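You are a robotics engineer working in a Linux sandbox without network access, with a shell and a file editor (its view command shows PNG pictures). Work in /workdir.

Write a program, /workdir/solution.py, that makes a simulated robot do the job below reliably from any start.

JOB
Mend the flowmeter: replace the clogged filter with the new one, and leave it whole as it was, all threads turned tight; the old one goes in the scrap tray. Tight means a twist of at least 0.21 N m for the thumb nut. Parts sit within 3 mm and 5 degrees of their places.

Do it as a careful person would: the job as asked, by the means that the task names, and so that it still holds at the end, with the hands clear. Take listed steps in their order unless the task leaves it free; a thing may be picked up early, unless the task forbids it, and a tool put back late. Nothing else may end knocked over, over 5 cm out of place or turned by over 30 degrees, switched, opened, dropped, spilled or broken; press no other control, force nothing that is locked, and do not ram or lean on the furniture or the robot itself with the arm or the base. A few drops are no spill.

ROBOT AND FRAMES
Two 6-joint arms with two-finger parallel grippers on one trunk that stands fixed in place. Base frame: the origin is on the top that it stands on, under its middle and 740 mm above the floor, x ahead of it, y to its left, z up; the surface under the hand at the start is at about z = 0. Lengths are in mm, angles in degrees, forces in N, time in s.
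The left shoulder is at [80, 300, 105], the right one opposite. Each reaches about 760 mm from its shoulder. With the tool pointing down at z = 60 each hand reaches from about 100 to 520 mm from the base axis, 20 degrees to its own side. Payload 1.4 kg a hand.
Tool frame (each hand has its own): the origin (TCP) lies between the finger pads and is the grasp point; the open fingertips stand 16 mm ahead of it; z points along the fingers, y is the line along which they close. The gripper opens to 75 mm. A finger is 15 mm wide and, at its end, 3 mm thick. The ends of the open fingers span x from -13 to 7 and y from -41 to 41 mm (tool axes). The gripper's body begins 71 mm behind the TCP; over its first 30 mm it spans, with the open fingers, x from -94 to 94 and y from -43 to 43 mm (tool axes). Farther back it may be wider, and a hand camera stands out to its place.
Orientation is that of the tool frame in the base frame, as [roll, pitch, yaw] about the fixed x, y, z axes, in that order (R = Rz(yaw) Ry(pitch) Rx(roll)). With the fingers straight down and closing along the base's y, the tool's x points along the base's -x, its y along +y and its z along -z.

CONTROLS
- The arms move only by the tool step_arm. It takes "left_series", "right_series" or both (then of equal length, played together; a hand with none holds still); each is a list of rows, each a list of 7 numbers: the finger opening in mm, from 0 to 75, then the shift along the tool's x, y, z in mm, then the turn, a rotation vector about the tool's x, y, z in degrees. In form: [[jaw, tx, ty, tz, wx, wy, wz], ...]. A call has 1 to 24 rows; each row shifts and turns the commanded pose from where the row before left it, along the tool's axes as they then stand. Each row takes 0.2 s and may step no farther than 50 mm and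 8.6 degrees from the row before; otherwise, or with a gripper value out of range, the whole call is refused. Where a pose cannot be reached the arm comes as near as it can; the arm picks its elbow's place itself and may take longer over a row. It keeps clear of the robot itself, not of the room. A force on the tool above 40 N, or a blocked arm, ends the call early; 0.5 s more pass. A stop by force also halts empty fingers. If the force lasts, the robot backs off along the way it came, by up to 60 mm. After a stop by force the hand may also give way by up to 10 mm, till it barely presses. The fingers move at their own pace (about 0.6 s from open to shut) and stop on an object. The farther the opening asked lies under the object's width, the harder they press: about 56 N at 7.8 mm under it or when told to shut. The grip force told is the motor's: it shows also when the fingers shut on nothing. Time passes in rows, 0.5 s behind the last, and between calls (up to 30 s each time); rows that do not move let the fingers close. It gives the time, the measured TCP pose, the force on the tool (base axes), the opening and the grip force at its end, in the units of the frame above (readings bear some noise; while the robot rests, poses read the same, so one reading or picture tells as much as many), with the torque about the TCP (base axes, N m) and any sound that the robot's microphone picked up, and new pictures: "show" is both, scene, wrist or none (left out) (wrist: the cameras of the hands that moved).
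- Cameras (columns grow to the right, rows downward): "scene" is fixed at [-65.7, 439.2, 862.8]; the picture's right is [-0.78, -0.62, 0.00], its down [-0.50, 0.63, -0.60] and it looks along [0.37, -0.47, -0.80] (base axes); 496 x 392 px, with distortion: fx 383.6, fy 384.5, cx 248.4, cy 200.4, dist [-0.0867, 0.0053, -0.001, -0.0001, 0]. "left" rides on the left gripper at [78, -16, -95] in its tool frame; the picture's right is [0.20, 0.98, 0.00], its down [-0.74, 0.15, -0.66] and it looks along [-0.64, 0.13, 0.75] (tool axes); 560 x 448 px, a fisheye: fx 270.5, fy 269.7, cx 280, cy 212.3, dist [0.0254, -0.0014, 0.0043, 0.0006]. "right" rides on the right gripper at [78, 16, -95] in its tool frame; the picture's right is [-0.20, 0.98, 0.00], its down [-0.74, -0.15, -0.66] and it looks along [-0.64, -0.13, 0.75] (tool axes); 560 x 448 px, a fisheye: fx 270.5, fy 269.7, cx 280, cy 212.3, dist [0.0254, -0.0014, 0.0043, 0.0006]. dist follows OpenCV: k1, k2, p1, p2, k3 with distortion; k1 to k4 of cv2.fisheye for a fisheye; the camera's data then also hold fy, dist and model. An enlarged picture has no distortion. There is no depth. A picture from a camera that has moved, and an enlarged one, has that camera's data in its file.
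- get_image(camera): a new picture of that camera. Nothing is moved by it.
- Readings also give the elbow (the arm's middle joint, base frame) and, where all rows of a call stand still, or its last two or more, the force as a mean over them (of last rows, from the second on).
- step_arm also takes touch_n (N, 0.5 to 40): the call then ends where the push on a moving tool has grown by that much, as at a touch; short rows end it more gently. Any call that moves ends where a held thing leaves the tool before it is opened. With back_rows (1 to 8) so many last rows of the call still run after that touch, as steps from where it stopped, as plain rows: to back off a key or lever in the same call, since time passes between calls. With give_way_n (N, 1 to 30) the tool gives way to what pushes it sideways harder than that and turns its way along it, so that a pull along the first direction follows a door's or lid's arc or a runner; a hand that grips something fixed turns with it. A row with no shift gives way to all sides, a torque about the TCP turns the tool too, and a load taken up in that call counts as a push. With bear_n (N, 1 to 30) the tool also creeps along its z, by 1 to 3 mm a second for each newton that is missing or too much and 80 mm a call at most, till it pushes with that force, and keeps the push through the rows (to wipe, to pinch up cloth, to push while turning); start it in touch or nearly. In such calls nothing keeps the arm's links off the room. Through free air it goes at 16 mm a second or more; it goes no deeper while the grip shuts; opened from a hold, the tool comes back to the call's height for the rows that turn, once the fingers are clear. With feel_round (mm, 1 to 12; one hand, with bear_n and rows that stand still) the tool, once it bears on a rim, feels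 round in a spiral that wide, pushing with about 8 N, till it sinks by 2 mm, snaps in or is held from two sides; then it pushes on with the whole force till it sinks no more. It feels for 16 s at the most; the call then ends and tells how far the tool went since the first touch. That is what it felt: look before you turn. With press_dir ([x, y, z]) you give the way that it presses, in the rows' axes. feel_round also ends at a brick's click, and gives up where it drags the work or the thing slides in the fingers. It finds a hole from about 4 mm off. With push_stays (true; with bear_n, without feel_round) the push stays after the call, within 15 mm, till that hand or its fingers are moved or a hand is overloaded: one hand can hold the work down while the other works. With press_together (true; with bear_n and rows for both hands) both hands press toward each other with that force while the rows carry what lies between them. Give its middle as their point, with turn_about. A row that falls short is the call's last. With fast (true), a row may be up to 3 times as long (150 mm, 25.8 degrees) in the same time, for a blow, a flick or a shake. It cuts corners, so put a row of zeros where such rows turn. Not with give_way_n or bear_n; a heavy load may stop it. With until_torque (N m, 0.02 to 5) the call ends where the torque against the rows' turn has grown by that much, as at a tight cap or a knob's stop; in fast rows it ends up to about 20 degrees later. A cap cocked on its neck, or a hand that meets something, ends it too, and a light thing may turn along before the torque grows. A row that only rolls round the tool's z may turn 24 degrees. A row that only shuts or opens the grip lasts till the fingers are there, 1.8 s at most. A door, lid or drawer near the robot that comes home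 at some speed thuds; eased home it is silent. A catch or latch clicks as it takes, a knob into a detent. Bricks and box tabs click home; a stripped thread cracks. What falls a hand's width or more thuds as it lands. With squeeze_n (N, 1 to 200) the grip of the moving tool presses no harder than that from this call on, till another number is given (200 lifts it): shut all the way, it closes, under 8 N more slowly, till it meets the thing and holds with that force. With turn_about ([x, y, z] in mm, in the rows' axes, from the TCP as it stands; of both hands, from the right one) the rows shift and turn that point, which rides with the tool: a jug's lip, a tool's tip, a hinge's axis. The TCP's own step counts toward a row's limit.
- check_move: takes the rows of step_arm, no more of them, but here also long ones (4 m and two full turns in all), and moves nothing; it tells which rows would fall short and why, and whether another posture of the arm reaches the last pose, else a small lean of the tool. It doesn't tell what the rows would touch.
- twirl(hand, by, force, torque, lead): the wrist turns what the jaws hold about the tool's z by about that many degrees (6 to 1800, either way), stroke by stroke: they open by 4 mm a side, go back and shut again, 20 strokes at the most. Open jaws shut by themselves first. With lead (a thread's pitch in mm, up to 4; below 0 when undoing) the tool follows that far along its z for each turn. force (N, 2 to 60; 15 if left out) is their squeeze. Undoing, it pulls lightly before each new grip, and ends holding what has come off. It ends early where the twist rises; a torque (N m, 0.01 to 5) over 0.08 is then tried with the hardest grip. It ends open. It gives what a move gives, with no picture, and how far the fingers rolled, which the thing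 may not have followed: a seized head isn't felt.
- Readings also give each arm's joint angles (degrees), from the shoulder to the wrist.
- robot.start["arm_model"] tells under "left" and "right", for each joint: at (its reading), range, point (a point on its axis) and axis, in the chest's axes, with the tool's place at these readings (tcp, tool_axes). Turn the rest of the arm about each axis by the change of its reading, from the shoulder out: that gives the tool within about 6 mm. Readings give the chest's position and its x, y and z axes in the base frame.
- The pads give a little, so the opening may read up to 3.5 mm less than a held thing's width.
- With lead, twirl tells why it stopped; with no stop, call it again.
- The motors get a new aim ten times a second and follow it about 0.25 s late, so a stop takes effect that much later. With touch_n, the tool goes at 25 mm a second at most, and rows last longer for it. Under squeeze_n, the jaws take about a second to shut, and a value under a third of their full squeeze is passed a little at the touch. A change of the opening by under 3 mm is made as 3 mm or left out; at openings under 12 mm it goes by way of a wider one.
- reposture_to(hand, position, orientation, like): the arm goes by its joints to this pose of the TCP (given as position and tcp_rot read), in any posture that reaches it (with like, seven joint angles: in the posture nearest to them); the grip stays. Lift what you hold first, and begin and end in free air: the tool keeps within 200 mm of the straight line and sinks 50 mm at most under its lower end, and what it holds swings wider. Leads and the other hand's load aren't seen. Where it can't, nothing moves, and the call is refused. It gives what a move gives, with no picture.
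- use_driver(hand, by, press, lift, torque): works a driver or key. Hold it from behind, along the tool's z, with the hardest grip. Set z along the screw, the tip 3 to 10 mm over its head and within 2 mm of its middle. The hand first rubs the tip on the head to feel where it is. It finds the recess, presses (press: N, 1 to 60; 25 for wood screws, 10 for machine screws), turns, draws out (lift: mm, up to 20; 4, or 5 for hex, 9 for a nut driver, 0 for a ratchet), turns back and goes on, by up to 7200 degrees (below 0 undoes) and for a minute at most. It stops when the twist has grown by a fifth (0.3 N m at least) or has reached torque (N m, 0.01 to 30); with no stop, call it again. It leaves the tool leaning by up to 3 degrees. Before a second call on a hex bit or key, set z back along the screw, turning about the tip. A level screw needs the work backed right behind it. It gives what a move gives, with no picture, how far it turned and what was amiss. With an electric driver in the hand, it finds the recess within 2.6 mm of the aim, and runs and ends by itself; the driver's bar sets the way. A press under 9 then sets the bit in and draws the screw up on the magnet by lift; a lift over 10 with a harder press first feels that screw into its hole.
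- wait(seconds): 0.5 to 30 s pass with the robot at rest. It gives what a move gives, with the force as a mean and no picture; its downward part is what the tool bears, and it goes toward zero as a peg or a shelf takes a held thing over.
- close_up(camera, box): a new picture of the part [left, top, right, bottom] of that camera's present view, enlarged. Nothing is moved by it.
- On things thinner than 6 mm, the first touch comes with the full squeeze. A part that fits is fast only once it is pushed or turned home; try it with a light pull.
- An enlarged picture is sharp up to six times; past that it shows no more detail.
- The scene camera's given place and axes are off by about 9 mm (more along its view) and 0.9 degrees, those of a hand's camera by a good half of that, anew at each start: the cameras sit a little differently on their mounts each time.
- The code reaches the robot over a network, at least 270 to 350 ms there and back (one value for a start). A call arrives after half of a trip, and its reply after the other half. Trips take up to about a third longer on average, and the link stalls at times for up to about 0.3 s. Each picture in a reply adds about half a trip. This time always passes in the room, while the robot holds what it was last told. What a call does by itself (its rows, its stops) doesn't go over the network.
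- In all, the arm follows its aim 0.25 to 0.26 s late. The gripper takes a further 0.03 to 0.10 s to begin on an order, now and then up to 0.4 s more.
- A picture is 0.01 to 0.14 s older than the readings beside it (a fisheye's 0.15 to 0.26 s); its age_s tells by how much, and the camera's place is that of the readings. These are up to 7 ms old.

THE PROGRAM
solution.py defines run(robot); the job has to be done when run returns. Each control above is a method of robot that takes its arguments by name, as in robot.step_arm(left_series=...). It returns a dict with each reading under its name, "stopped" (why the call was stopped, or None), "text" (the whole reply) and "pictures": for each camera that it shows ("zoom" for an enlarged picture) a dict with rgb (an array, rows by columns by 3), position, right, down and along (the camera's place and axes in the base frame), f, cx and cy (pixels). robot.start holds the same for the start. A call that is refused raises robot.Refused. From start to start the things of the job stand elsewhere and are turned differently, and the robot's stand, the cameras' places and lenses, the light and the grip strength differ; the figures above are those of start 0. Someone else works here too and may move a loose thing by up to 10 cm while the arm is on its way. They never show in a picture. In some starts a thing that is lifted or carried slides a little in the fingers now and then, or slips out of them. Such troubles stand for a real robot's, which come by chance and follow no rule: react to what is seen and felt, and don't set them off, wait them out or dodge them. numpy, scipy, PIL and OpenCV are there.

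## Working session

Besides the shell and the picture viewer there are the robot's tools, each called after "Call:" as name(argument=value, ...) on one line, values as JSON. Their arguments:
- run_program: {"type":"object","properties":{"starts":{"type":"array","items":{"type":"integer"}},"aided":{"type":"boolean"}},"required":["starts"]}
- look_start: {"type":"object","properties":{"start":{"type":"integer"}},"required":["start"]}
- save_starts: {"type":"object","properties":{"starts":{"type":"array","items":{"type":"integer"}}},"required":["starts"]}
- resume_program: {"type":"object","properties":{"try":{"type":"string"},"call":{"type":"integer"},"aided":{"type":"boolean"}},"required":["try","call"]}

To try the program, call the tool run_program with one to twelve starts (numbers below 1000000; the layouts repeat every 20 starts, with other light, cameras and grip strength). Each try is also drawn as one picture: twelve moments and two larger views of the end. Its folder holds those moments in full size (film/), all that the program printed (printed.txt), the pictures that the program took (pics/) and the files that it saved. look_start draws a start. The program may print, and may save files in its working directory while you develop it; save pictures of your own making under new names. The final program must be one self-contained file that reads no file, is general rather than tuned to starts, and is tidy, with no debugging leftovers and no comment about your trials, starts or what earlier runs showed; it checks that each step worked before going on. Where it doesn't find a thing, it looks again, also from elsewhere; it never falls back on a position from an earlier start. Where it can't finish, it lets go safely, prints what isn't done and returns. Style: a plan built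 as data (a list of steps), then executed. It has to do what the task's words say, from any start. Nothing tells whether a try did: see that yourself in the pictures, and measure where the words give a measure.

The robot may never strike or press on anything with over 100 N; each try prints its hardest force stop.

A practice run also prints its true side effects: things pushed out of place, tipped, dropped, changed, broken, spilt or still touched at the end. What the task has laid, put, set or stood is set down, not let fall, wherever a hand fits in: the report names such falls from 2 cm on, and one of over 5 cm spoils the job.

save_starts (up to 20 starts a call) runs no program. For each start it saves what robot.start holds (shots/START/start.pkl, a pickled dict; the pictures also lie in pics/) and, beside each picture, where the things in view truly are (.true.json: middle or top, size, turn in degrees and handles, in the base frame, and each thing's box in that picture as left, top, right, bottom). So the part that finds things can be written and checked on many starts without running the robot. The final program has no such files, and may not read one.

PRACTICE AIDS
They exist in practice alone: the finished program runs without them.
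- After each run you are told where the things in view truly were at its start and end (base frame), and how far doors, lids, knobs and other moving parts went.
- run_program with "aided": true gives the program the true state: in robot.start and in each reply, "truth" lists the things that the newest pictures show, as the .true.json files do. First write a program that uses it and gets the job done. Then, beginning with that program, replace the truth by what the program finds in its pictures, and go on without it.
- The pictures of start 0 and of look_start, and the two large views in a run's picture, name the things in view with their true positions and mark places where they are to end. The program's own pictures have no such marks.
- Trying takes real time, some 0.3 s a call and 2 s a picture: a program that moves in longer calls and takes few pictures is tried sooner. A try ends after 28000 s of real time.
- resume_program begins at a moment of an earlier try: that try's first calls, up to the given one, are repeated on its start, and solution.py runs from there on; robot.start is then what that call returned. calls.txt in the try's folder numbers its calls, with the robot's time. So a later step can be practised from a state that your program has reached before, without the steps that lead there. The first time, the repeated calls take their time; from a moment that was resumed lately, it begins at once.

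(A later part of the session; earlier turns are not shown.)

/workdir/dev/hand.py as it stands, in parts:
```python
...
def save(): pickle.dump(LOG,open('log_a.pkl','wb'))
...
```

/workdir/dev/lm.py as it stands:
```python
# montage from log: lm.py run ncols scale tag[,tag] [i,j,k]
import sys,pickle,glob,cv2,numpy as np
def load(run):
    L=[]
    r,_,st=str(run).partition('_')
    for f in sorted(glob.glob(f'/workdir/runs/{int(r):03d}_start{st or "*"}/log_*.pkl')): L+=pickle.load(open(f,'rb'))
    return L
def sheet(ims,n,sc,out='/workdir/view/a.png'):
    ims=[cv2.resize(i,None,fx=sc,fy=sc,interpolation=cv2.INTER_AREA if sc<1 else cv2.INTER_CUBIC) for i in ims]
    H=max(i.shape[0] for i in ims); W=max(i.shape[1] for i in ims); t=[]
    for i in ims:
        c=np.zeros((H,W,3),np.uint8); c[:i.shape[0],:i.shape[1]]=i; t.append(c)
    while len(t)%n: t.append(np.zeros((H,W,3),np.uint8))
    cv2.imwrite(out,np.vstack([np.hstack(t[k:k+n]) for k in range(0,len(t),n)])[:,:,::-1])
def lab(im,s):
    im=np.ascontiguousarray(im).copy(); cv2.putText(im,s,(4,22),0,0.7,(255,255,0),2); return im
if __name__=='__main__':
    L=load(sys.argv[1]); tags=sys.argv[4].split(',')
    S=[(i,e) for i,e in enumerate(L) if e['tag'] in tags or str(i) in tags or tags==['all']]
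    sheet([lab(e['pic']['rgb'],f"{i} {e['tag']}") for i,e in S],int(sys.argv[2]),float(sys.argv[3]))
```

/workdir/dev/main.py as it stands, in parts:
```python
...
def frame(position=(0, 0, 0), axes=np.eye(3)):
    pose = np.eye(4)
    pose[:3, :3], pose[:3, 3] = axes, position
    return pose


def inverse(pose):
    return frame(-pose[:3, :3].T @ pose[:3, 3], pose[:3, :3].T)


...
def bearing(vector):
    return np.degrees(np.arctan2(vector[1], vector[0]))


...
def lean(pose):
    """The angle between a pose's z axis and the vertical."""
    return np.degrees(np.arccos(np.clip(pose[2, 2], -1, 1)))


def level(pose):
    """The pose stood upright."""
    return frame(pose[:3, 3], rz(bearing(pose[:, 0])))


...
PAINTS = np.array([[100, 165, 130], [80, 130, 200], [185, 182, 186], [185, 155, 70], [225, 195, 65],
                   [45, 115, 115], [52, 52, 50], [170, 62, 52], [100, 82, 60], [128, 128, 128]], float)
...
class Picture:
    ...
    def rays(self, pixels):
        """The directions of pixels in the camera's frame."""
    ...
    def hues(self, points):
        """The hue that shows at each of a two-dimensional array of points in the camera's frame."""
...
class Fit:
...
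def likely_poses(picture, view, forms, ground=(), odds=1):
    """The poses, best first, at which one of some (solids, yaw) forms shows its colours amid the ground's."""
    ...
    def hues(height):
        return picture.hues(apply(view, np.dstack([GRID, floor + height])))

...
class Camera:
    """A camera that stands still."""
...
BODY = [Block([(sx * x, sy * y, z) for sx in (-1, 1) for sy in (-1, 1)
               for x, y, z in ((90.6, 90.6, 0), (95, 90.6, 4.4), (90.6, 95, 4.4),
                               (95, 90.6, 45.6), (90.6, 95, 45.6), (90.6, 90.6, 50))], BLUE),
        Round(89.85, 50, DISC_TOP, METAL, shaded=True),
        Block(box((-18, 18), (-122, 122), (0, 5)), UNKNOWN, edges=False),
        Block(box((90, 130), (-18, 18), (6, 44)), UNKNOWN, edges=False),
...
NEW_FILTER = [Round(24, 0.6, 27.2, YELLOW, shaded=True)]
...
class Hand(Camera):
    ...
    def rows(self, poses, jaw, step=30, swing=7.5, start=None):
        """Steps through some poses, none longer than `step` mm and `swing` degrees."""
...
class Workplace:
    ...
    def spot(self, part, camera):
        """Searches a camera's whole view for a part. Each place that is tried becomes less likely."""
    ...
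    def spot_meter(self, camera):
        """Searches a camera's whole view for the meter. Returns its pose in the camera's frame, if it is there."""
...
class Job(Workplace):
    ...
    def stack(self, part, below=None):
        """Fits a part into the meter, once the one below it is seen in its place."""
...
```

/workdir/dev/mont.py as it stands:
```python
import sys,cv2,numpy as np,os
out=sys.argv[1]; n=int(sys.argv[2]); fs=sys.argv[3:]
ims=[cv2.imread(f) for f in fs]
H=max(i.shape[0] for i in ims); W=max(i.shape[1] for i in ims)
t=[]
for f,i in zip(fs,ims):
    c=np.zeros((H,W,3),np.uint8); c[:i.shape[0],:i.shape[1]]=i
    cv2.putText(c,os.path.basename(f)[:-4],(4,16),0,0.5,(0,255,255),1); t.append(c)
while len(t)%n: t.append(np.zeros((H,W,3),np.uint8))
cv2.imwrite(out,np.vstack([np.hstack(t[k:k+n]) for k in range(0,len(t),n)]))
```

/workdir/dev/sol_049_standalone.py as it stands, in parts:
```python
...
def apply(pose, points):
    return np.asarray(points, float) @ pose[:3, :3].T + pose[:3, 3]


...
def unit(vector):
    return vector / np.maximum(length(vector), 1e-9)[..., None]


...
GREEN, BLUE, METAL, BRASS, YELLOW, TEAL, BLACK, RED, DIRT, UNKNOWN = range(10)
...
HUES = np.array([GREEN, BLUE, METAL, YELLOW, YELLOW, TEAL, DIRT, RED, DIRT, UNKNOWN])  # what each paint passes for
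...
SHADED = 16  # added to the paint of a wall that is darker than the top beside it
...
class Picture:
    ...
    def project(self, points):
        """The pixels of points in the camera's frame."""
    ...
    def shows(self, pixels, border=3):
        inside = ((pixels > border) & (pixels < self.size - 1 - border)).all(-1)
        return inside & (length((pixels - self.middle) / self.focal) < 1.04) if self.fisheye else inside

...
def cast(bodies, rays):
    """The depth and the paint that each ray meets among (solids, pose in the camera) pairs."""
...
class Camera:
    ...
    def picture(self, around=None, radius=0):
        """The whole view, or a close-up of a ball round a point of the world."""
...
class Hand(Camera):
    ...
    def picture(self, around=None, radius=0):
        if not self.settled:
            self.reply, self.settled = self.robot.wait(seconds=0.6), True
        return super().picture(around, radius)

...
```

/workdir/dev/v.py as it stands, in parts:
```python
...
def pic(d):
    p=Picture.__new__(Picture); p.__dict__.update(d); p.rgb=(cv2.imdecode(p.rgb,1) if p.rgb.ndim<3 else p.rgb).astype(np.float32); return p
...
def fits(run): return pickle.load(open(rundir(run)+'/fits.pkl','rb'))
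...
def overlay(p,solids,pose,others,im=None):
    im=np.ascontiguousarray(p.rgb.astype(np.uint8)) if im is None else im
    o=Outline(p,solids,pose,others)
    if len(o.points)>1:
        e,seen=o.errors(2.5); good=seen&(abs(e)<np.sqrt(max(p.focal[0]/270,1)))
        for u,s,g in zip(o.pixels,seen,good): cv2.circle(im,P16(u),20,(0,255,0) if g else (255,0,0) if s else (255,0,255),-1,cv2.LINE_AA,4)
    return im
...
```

View /workdir/view/a.png

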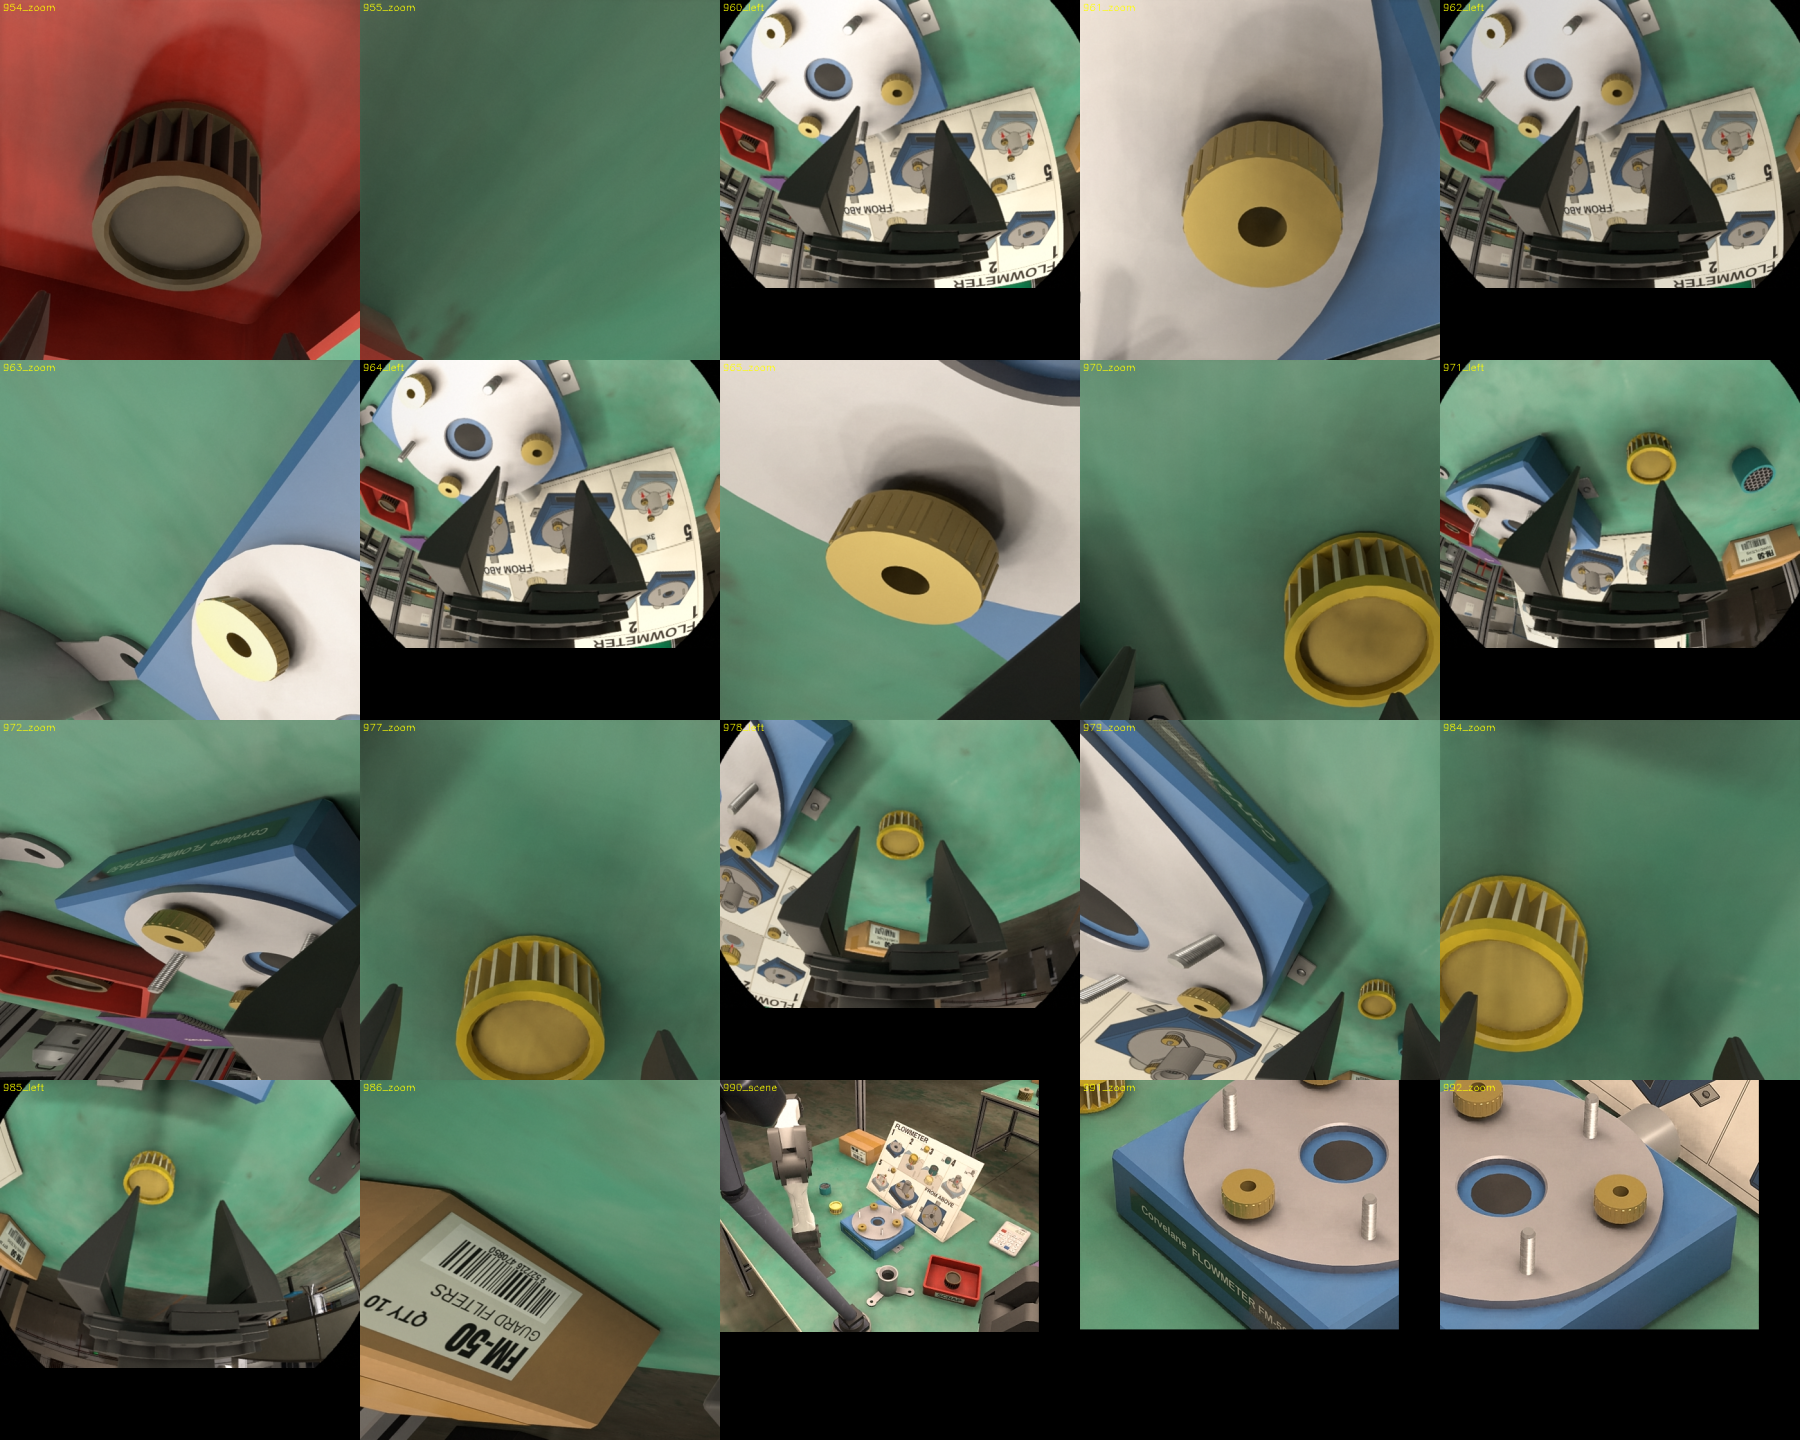

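```bash
cd /workdir && cat dev/t59.py; cat runs/050_start334/pics/971_left.json; cat > dev/t61.py <<'EOF'
import sys,json; sys.path.insert(0,'/workdir/dev')
from main import *
from PIL import Image
np.set_printoptions(precision=2,suppress=True,linewidth=200)
def load(d,n):
    j=json.load(open(f'{d}/{n}.json')); base=json.load(open(f'{d}/000_{n.split("_")[1]}.json')) if 'zoom' not in n else {}
    j={**base,**j}; j['rgb']=np.array(Image.open(f'{d}/{n}.png').convert('RGB')); return Picture(j)
if __name__=='__main__':
    d='runs/050_start334/pics'; rows=[]
    for n in ('971_left','978_left','985_left','990_scene','1000_scene','997_left'):
        p=load(d,n); view=inverse(p.pose)@frame([310,250,0])
        u=np.stack(np.meshgrid(np.arange(p.size[0]),np.arange(p.size[1])),-1).astype(float)
        h=p.hues(p.rays(u)*100); rows.append(np.vstack([cv2.resize(p.rgb.astype(np.uint8),(560,448)),cv2.resize(PAINTS[h].astype(np.uint8),(560,448))]))
        print(n,[g[:3,3] for g in likely_poses(p,view,[(NEW_FILTER,0)],[s for s in BODY])])
    Image.fromarray(np.hstack(rows[:4])).save('view/a.png')
EOF
python3 dev/t61.py
```

```text
# rank of the true place among the search's candidates
import sys; sys.path.insert(0,'/workdir/dev')
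from mock import *
from PIL import Image
def load(f): return Picture({**json.load(open(f+'.json')),'rgb':np.array(Image.open(f+'.png').convert('RGB'))})
def cands(j,part,cam,pic):
    out=[]; cam.picture=lambda *a:pic; j.sight=lambda p,c,g,*a:out.append(g[:3,3]) or False; t=time.time(); Workplace.spot(j,part,cam); return np.array(out).reshape(-1,3),time.time()-t
res=[]
for n in range(500,520):
    rb=Robot(n); j=rb.job=J(rb); j.rb=rb; j.find_meter(); pic=j.scene.lens; r=[]
    for p in (j.new_filter,j.tray):
        c,t=cands(j,p,j.scene,pic); d=length(c[:,:2]-j.truth[p][:2,3]); r.append('%s/%d'%(np.argmin(d) if len(d) and d.min()<35 else '-',len(d)))
    solids=[s for p in j.parts if p.fixed for s in p.placed()]
    c=likely_poses(pic,j.scene.view,[(solids,y) for y in range(0,90,15)]); d=np.array([length(x[:2,3]) for x in c]); r.append('%s/%d'%(np.argmin(d) if len(d) and d.min()<45 else '-',len(d)))
    res.append('%d:'%n+','.join(r))
print(' '.join(res),'t%.1f'%t)
{"position": [152.9, 440.1, 159.6], "right": [0.1778, 0.9808, -0.0801], "down": [0.6546, -0.0571, 0.7538], "along": [0.7348, -0.1864, -0.6521], "f": 270.5, "cx": 280.0, "cy": 212.3, "fy": 269.7, "dist": [0.0254, -0.0014, 0.0043, 0.0006], "model": "fisheye", "age_s": 0.188}971_left [array([-50., 190.,   0.]), array([-55.,   0.,  56.]), array([135., 455.,   0.])]
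978_left [array([-40., 190.,   0.]), array([30., 60., 56.]), array([175., 340.,   0.])]
985_left [array([-35., 190.,   0.]), array([210., 355.,   0.]), array([185., 465.,   0.])]
990_scene [array([-60., 185.,   0.]), array([ 0., 30., 56.])]
1000_scene [array([-65., 180.,   0.]), array([ 5., 30., 56.])]
997_left [array([  0., -30.,  56.]), array([-5., 55., 56.]), array([ 35., 115.,   0.])]
```

View /workdir/view/a.png

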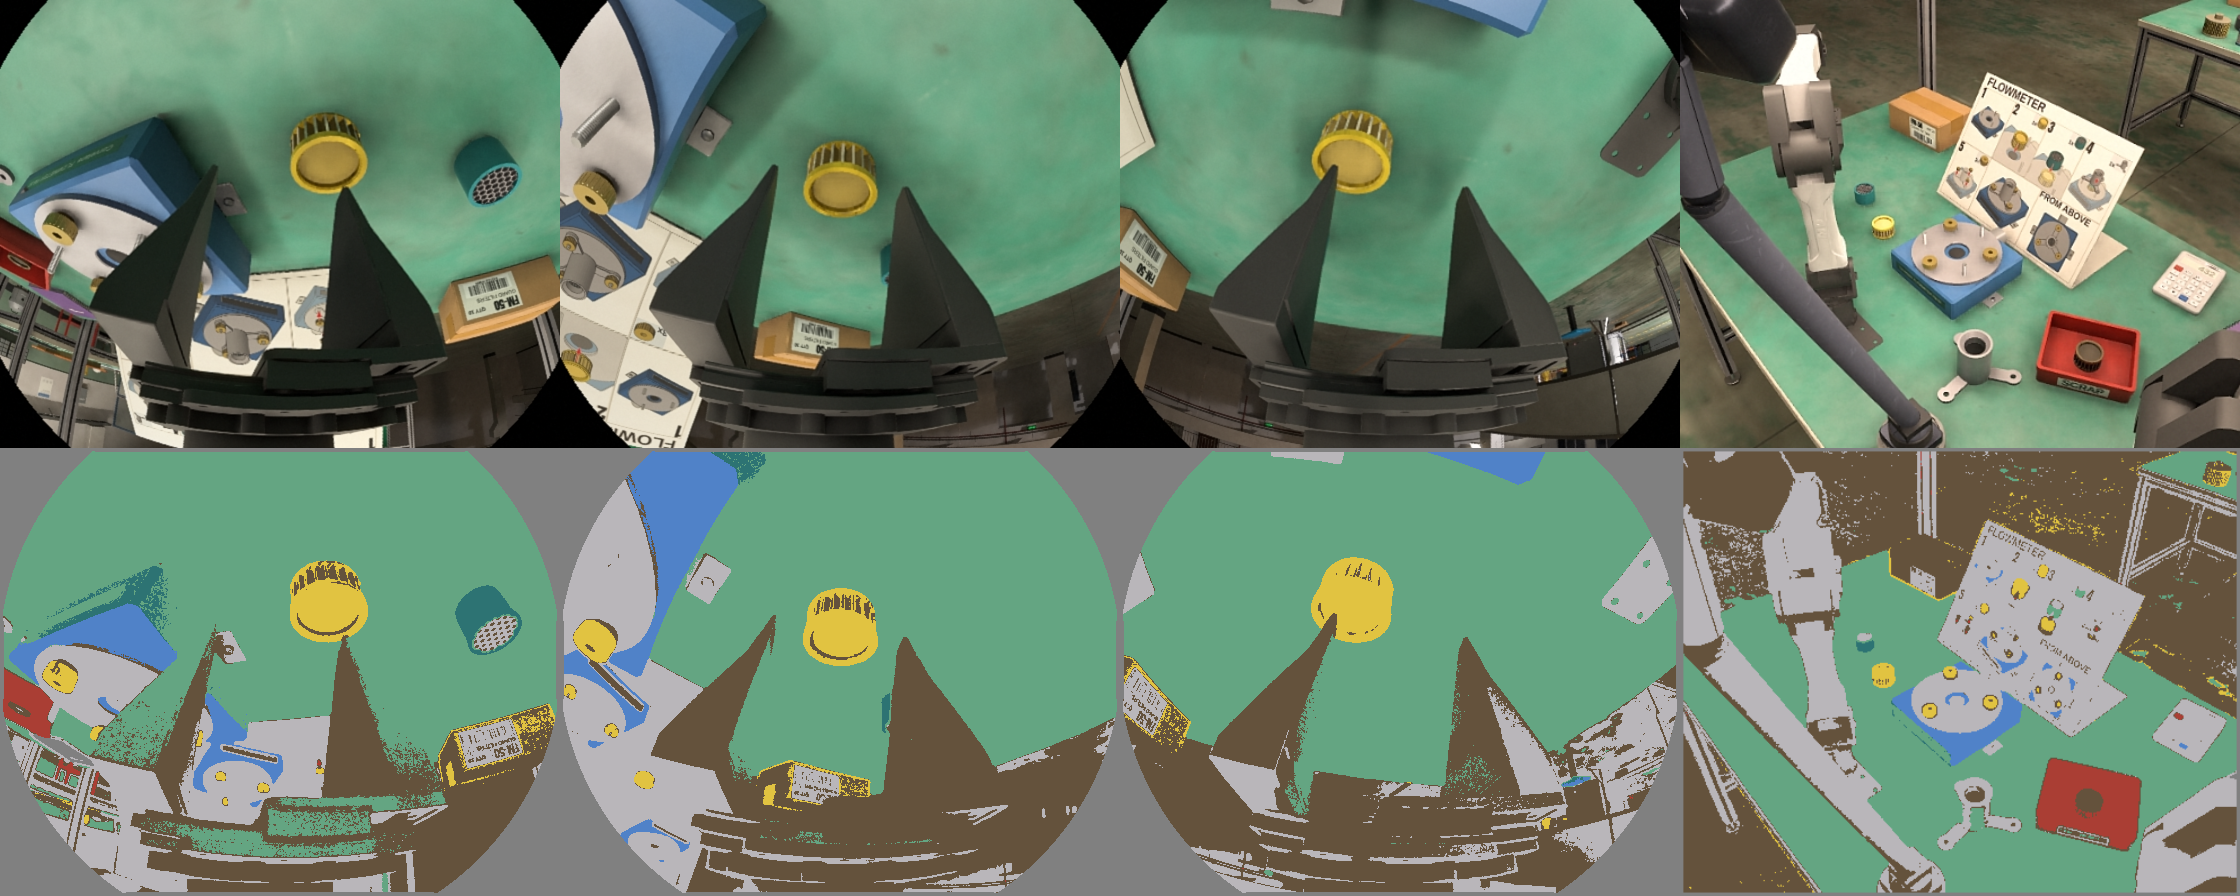

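```bash
cd /workdir && P=runs/050_start334/pics; ls $P/*.png | sed 's#.*/##' | sort -n | awk -F_ '$1+0<=190' | tr '\n' ' '; F=$(ls $P/*.png | sed 's#.*/##' | sort -n | awk -F_ '$1+0>=40 && $1+0<=190' | head -35 | sed "s#^#$P/#"); python3 dev/mont.py view/a.png 7 $F; python3 -c "
import cv2;i=cv2.imread('view/a.png');print(i.shape);cv2.imwrite('view/a.png',cv2.resize(i,None,fx=2000/i.shape[1],fy=2000/i.shape[1],interpolation=cv2.INTER_AREA))"
```

```text
000_left.png 000_right.png 000_scene.png 013_scene.png 014_zoom.png 021_zoom.png 026_left.png 031_left.png 037_left.png 042_left.png 046_scene.png 047_zoom.png 052_left.png 053_scene.png 054_zoom.png 055_zoom.png 056_zoom.png 061_left.png 062_scene.png 063_zoom.png 064_zoom.png 065_zoom.png 070_left.png 071_zoom.png 072_zoom.png 073_scene.png 074_zoom.png 075_zoom.png 076_zoom.png 081_left.png 082_zoom.png 083_zoom.png 084_zoom.png 085_scene.png 086_zoom.png 087_zoom.png 088_zoom.png 093_left.png 094_zoom.png 095_scene.png 096_zoom.png 097_zoom.png 098_zoom.png 106_right.png 107_zoom.png 108_scene.png 109_zoom.png 110_zoom.png 111_zoom.png 116_right.png 117_scene.png 118_zoom.png 123_right.png 124_scene.png 125_zoom.png 126_zoom.png 130_right.png 131_scene.png 132_zoom.png 133_zoom.png 134_zoom.png 139_right.png 140_scene.png 141_zoom.png 142_zoom.png 143_zoom.png 150_scene.png 151_zoom.png 155_right.png 156_zoom.png 158_scene.png 159_zoom.png 160_zoom.png 164_right.png 165_scene.png 166_zoom.png 167_zoom.png 168_zoom.png 172_right.png 173_scene.png 174_zoom.png 178_right.png 179_scene.png 180_zoom.png 184_right.png 185_scene.png 186_zoom.png 187_zoom.png 188_zoom.png (2800, 3920, 3)
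```

View /workdir/view/a.png

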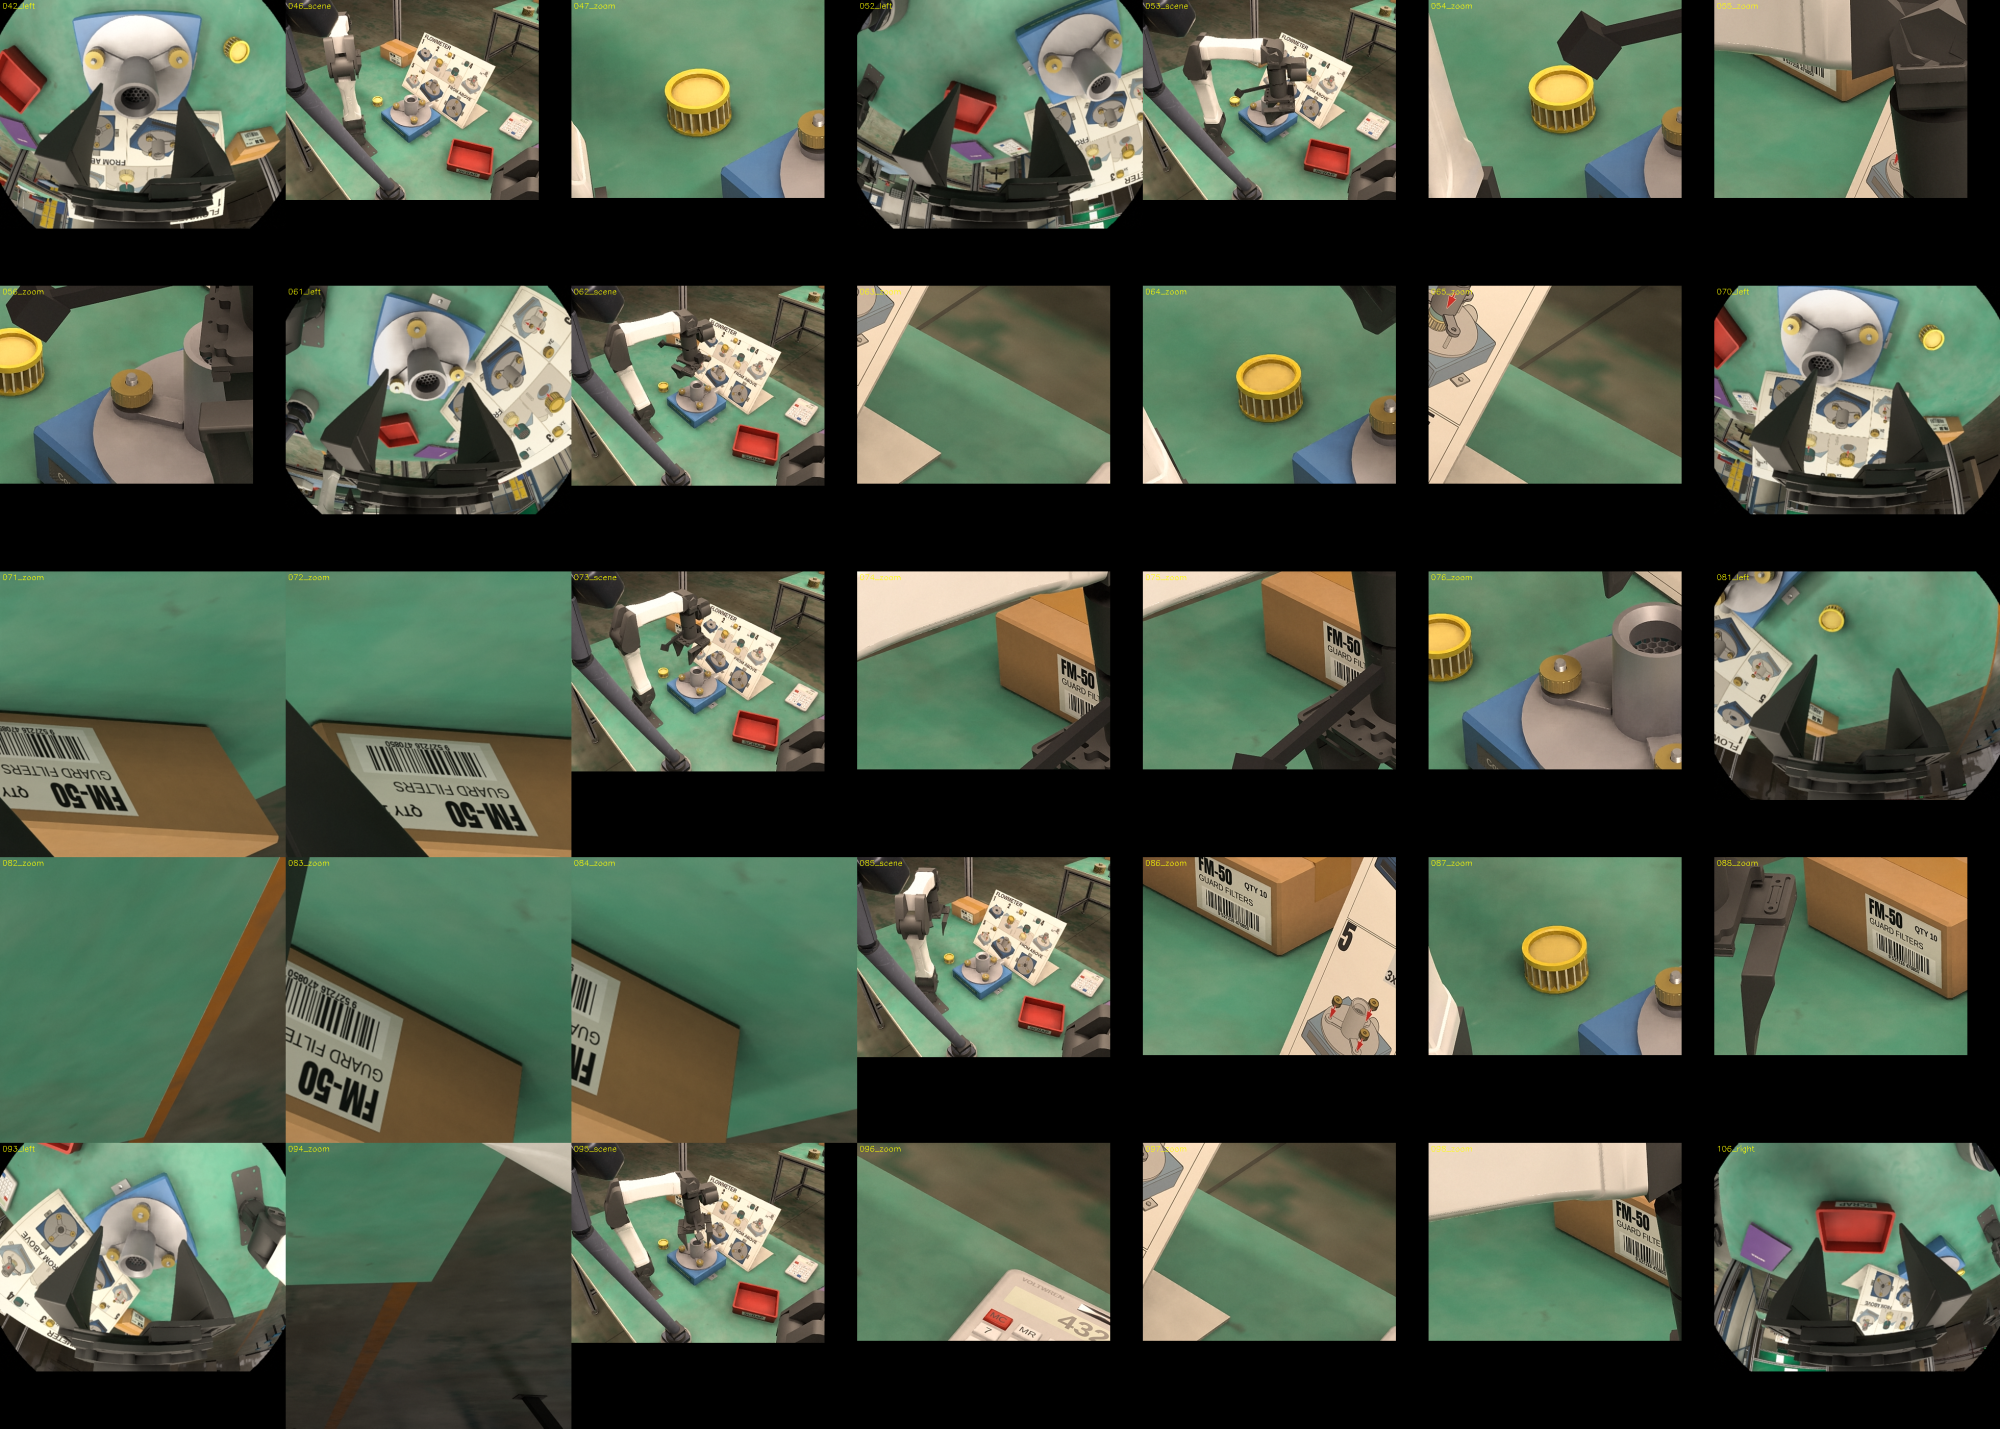

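```bash
cd /workdir && cat > dev/t62.py <<'EOF'
import sys,json; sys.path.insert(0,'/workdir/dev')
from t61 import *
from v import overlay
import main as M
d=sys.argv[1]+'/pics'; meter=np.array(eval(sys.argv[2])); flt=np.array(eval(sys.argv[3]))
class R:
    start={'pictures':{'scene':{**json.load(open(d+'/000_scene.json')),'rgb':np.array(Image.open(d+'/000_scene.png').convert('RGB'))}}}
cam=Camera(R,'scene'); q=['013_scene','014_zoom','046_scene','047_zoom']; cam.picture=lambda *a:load(d,q.pop(0))
class H(Hand):
    def __init__(s,*a): s.held=None
M.Hand=H; j=Job(R); j.scene=cam; ims=[]
_f=M.fit
def fit(p,s,g,o,k,se):
    r=_f(p,s,g,o,k,se); print('fit %.2f %d'%(r.share,r.count),(inverse(cam.view)@r.pose)[:3,3],lean(inverse(cam.view)@r.pose)); ims.append(overlay(p,s,r.pose,o)); return r
M.fit=fit
seen=j.spot_meter(cam); W=inverse(cam.view)@seen; print('meter',W[:3,3],lean(W),bearing(W[:,0])); cam.mount=seen; j.posts.pose=inverse(level(W))
print(j.spot(j.new_filter,cam),'true',flt-meter)
Image.fromarray(np.hstack([cv2.resize(i,None,fx=1.6,fy=1.6) for i in ims[:1]+ims[-1:]])).save('view/a.png')
EOF
python3 dev/t62.py runs/050_start334 310,250 269,446
```

```text
fit 0.92 439 [292.22 245.93 -12.03] 1.4213714416061225
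fit 0.69 326 [292.39 246.03 -12.08] 1.3460499994045885
fit 0.69 319 [292.57 246.17 -12.23] 1.3311356404030217
fit 0.68 320 [292.29 245.96 -12.03] 1.403864986552157
meter [292.22 245.93 -12.03] 1.4213714416061225 -0.5421333155776509
fit 0.00 0 [-40. 195.   0.] 2.831646840510158e-06
False true [-41 196]
```

View /workdir/view/a.png

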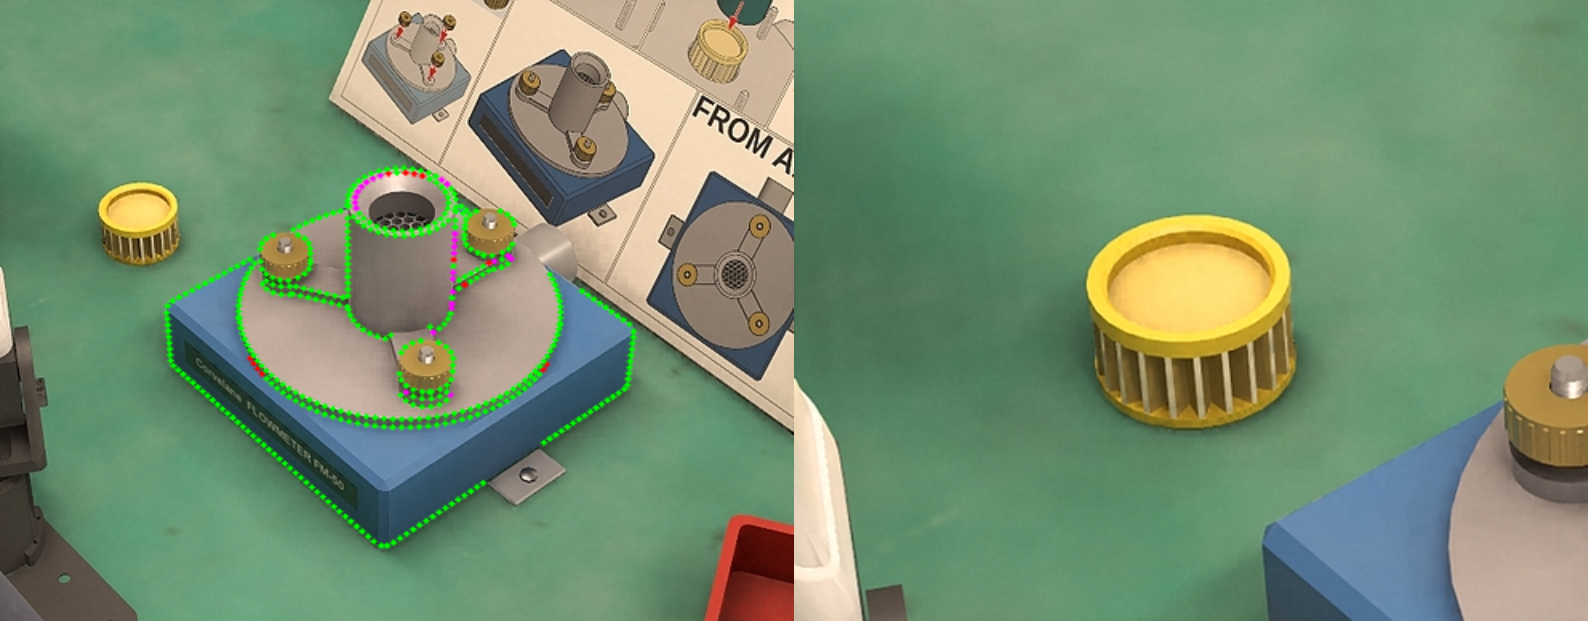

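```bash
cd /workdir
cp -r src src_050; ls runs/*/fits.pkl | awk -F/ '{print substr($2,1,3)}' | uniq -c | tr '\n' ' '; nproc; cat > dev/t63.py <<'EOF'
import sys,glob,pickle,re; sys.path.insert(0,'/workdir/dev')
from v import *
from multiprocessing import Pool
def coloured(picture,solids,pose,others):
    corners=np.vstack([s.corners for s in solids]); middle=corners.mean(0)
    rays=unit(apply(pose,np.linspace(middle,corners,6)[1:-1])); flat=rays.reshape(-1,3)
    depth,paint=cast([(solids,pose)],flat); hues=picture.hues(rays).ravel()
    shown=(depth<cast(others,flat)[0])&picture.shows(picture.project(flat))
    return (hues==HUES[paint%SHADED])[shown].mean() if shown.any() else -1,np.bincount(hues[shown],minlength=10)/max(shown.sum(),1)
def kind(s):
    p=s[0].paint; return {BRASS:'nut',METAL:'nozzle',TEAL:'straight',YELLOW:'new',DIRT:'old',RED:'tray'}.get(p)
def one(d):
    out=[]
    try: F=pickle.load(open(d+'/fits.pkl','rb'))
    except Exception as e: return out
    for i,e in enumerate(F):
        k=kind(e['solids'])
        if k and e['fit'].share>0.58 and e['fit'].count>30 and e['who']!='check_hold':
            p=pic(e['pic']); c,h=coloured(p,e['solids'],e['fit'].pose,e['others'])
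            out.append((k,d,i,e['who'],type(e['solids'][0]).__name__,len(e['solids']),e['fit'].share,c,h))
    return out
if __name__=='__main__':
    D=[d for r in (33,34,41,43,48) for d in sorted(glob.glob(f'/workdir/runs/{r:03d}_*'))]
    R=sum(Pool(4).map(one,D),[]); pickle.dump(R,open('dev/t63.pkl','wb'))
    for k in ('nut','nozzle','straight','new','old','tray'):
        c=np.array([r[7] for r in R if r[0]==k]); h=np.array([r[8] for r in R if r[0]==k]); print(k,len(c),np.percentile(c,[0,0.5,1,2,5,20,50]),'yellow',np.percentile(h[:,YELLOW],[0,1,5,50,95,99,100]))
EOF
time python3 dev/t63.py
```

```text
      3 017       1 018       1 019       6 020       4 021       8 023      12 025       1 028       3 029       4 030       3 031       8 032      12 033      12 034       1 038       1 039      11 041       2 042      12 043       1 044       1 045       1 047       3 048 2
nut 4075 [-1.    0.02  0.05  0.1   0.28  0.46  0.85] yellow [0.   0.05 0.28 0.85 0.98 1.   1.  ]
nozzle 680 [0.18 0.22 0.22 0.22 0.37 0.52 0.8 ] yellow [0.   0.   0.   0.   0.   0.   0.01]
straight 547 [0.   0.   0.   0.   0.02 0.27 0.38] yellow [0.   0.   0.   0.   0.   0.22 0.97]
new 282 [0.   0.   0.   0.17 0.47 0.87 0.95] yellow [0.   0.   0.47 0.95 0.99 1.   1.  ]
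old 330 [0.   0.   0.01 0.08 0.11 0.32 0.87] yellow [0.   0.   0.   0.   0.04 0.07 0.09]
tray 299 [0.5  0.5  0.65 0.88 0.93 0.99 1.  ] yellow [0. 0. 0. 0. 0. 0. 0.]
real	0m19.072s
user	0m31.414s
sys	0m2.346s
```

```bash
cd /workdir && cat > dev/t64.py <<'EOF'
import sys,pickle; sys.path.insert(0,'/workdir/dev')
from v import *
R=pickle.load(open('dev/t63.pkl','rb')); ims=[]; C={}
def show(k,lo,hi,n):
    L=sorted([r for r in R if r[0]==k and lo<=r[7]<hi],key=lambda r:r[7]); seen=set(); U=[]
    for r in L:
        key=(r[1],r[2]//25)
        if key not in seen: seen.add(key); U.append(r)
    print(k,len(L),len(U))
    for r in [U[int(i)] for i in np.linspace(0,len(U)-1,min(n,len(U)))]:
        if r[1] not in C: C[r[1]]=pickle.load(open(r[1]+'/fits.pkl','rb'))
        e=C[r[1]][r[2]]; im=cv2.resize(overlay(pic(e['pic']),e['solids'],e['fit'].pose,e['others']),(280,280))
        ims.append(lab(im,'%s %s %.2f c%.2f'%(k[:3],r[1][-11:].replace('_start','/'),r[6],r[7])))
show('new',0,0.5,7); show('straight',0,0.15,14); show('nut',0,0.2,14); show('old',0,0.15,7)
sheet(ims,7,1)
EOF
python3 dev/t64.py
```

```text
new 15 12
straight 93 35
nut 115 63
old 35 26
```

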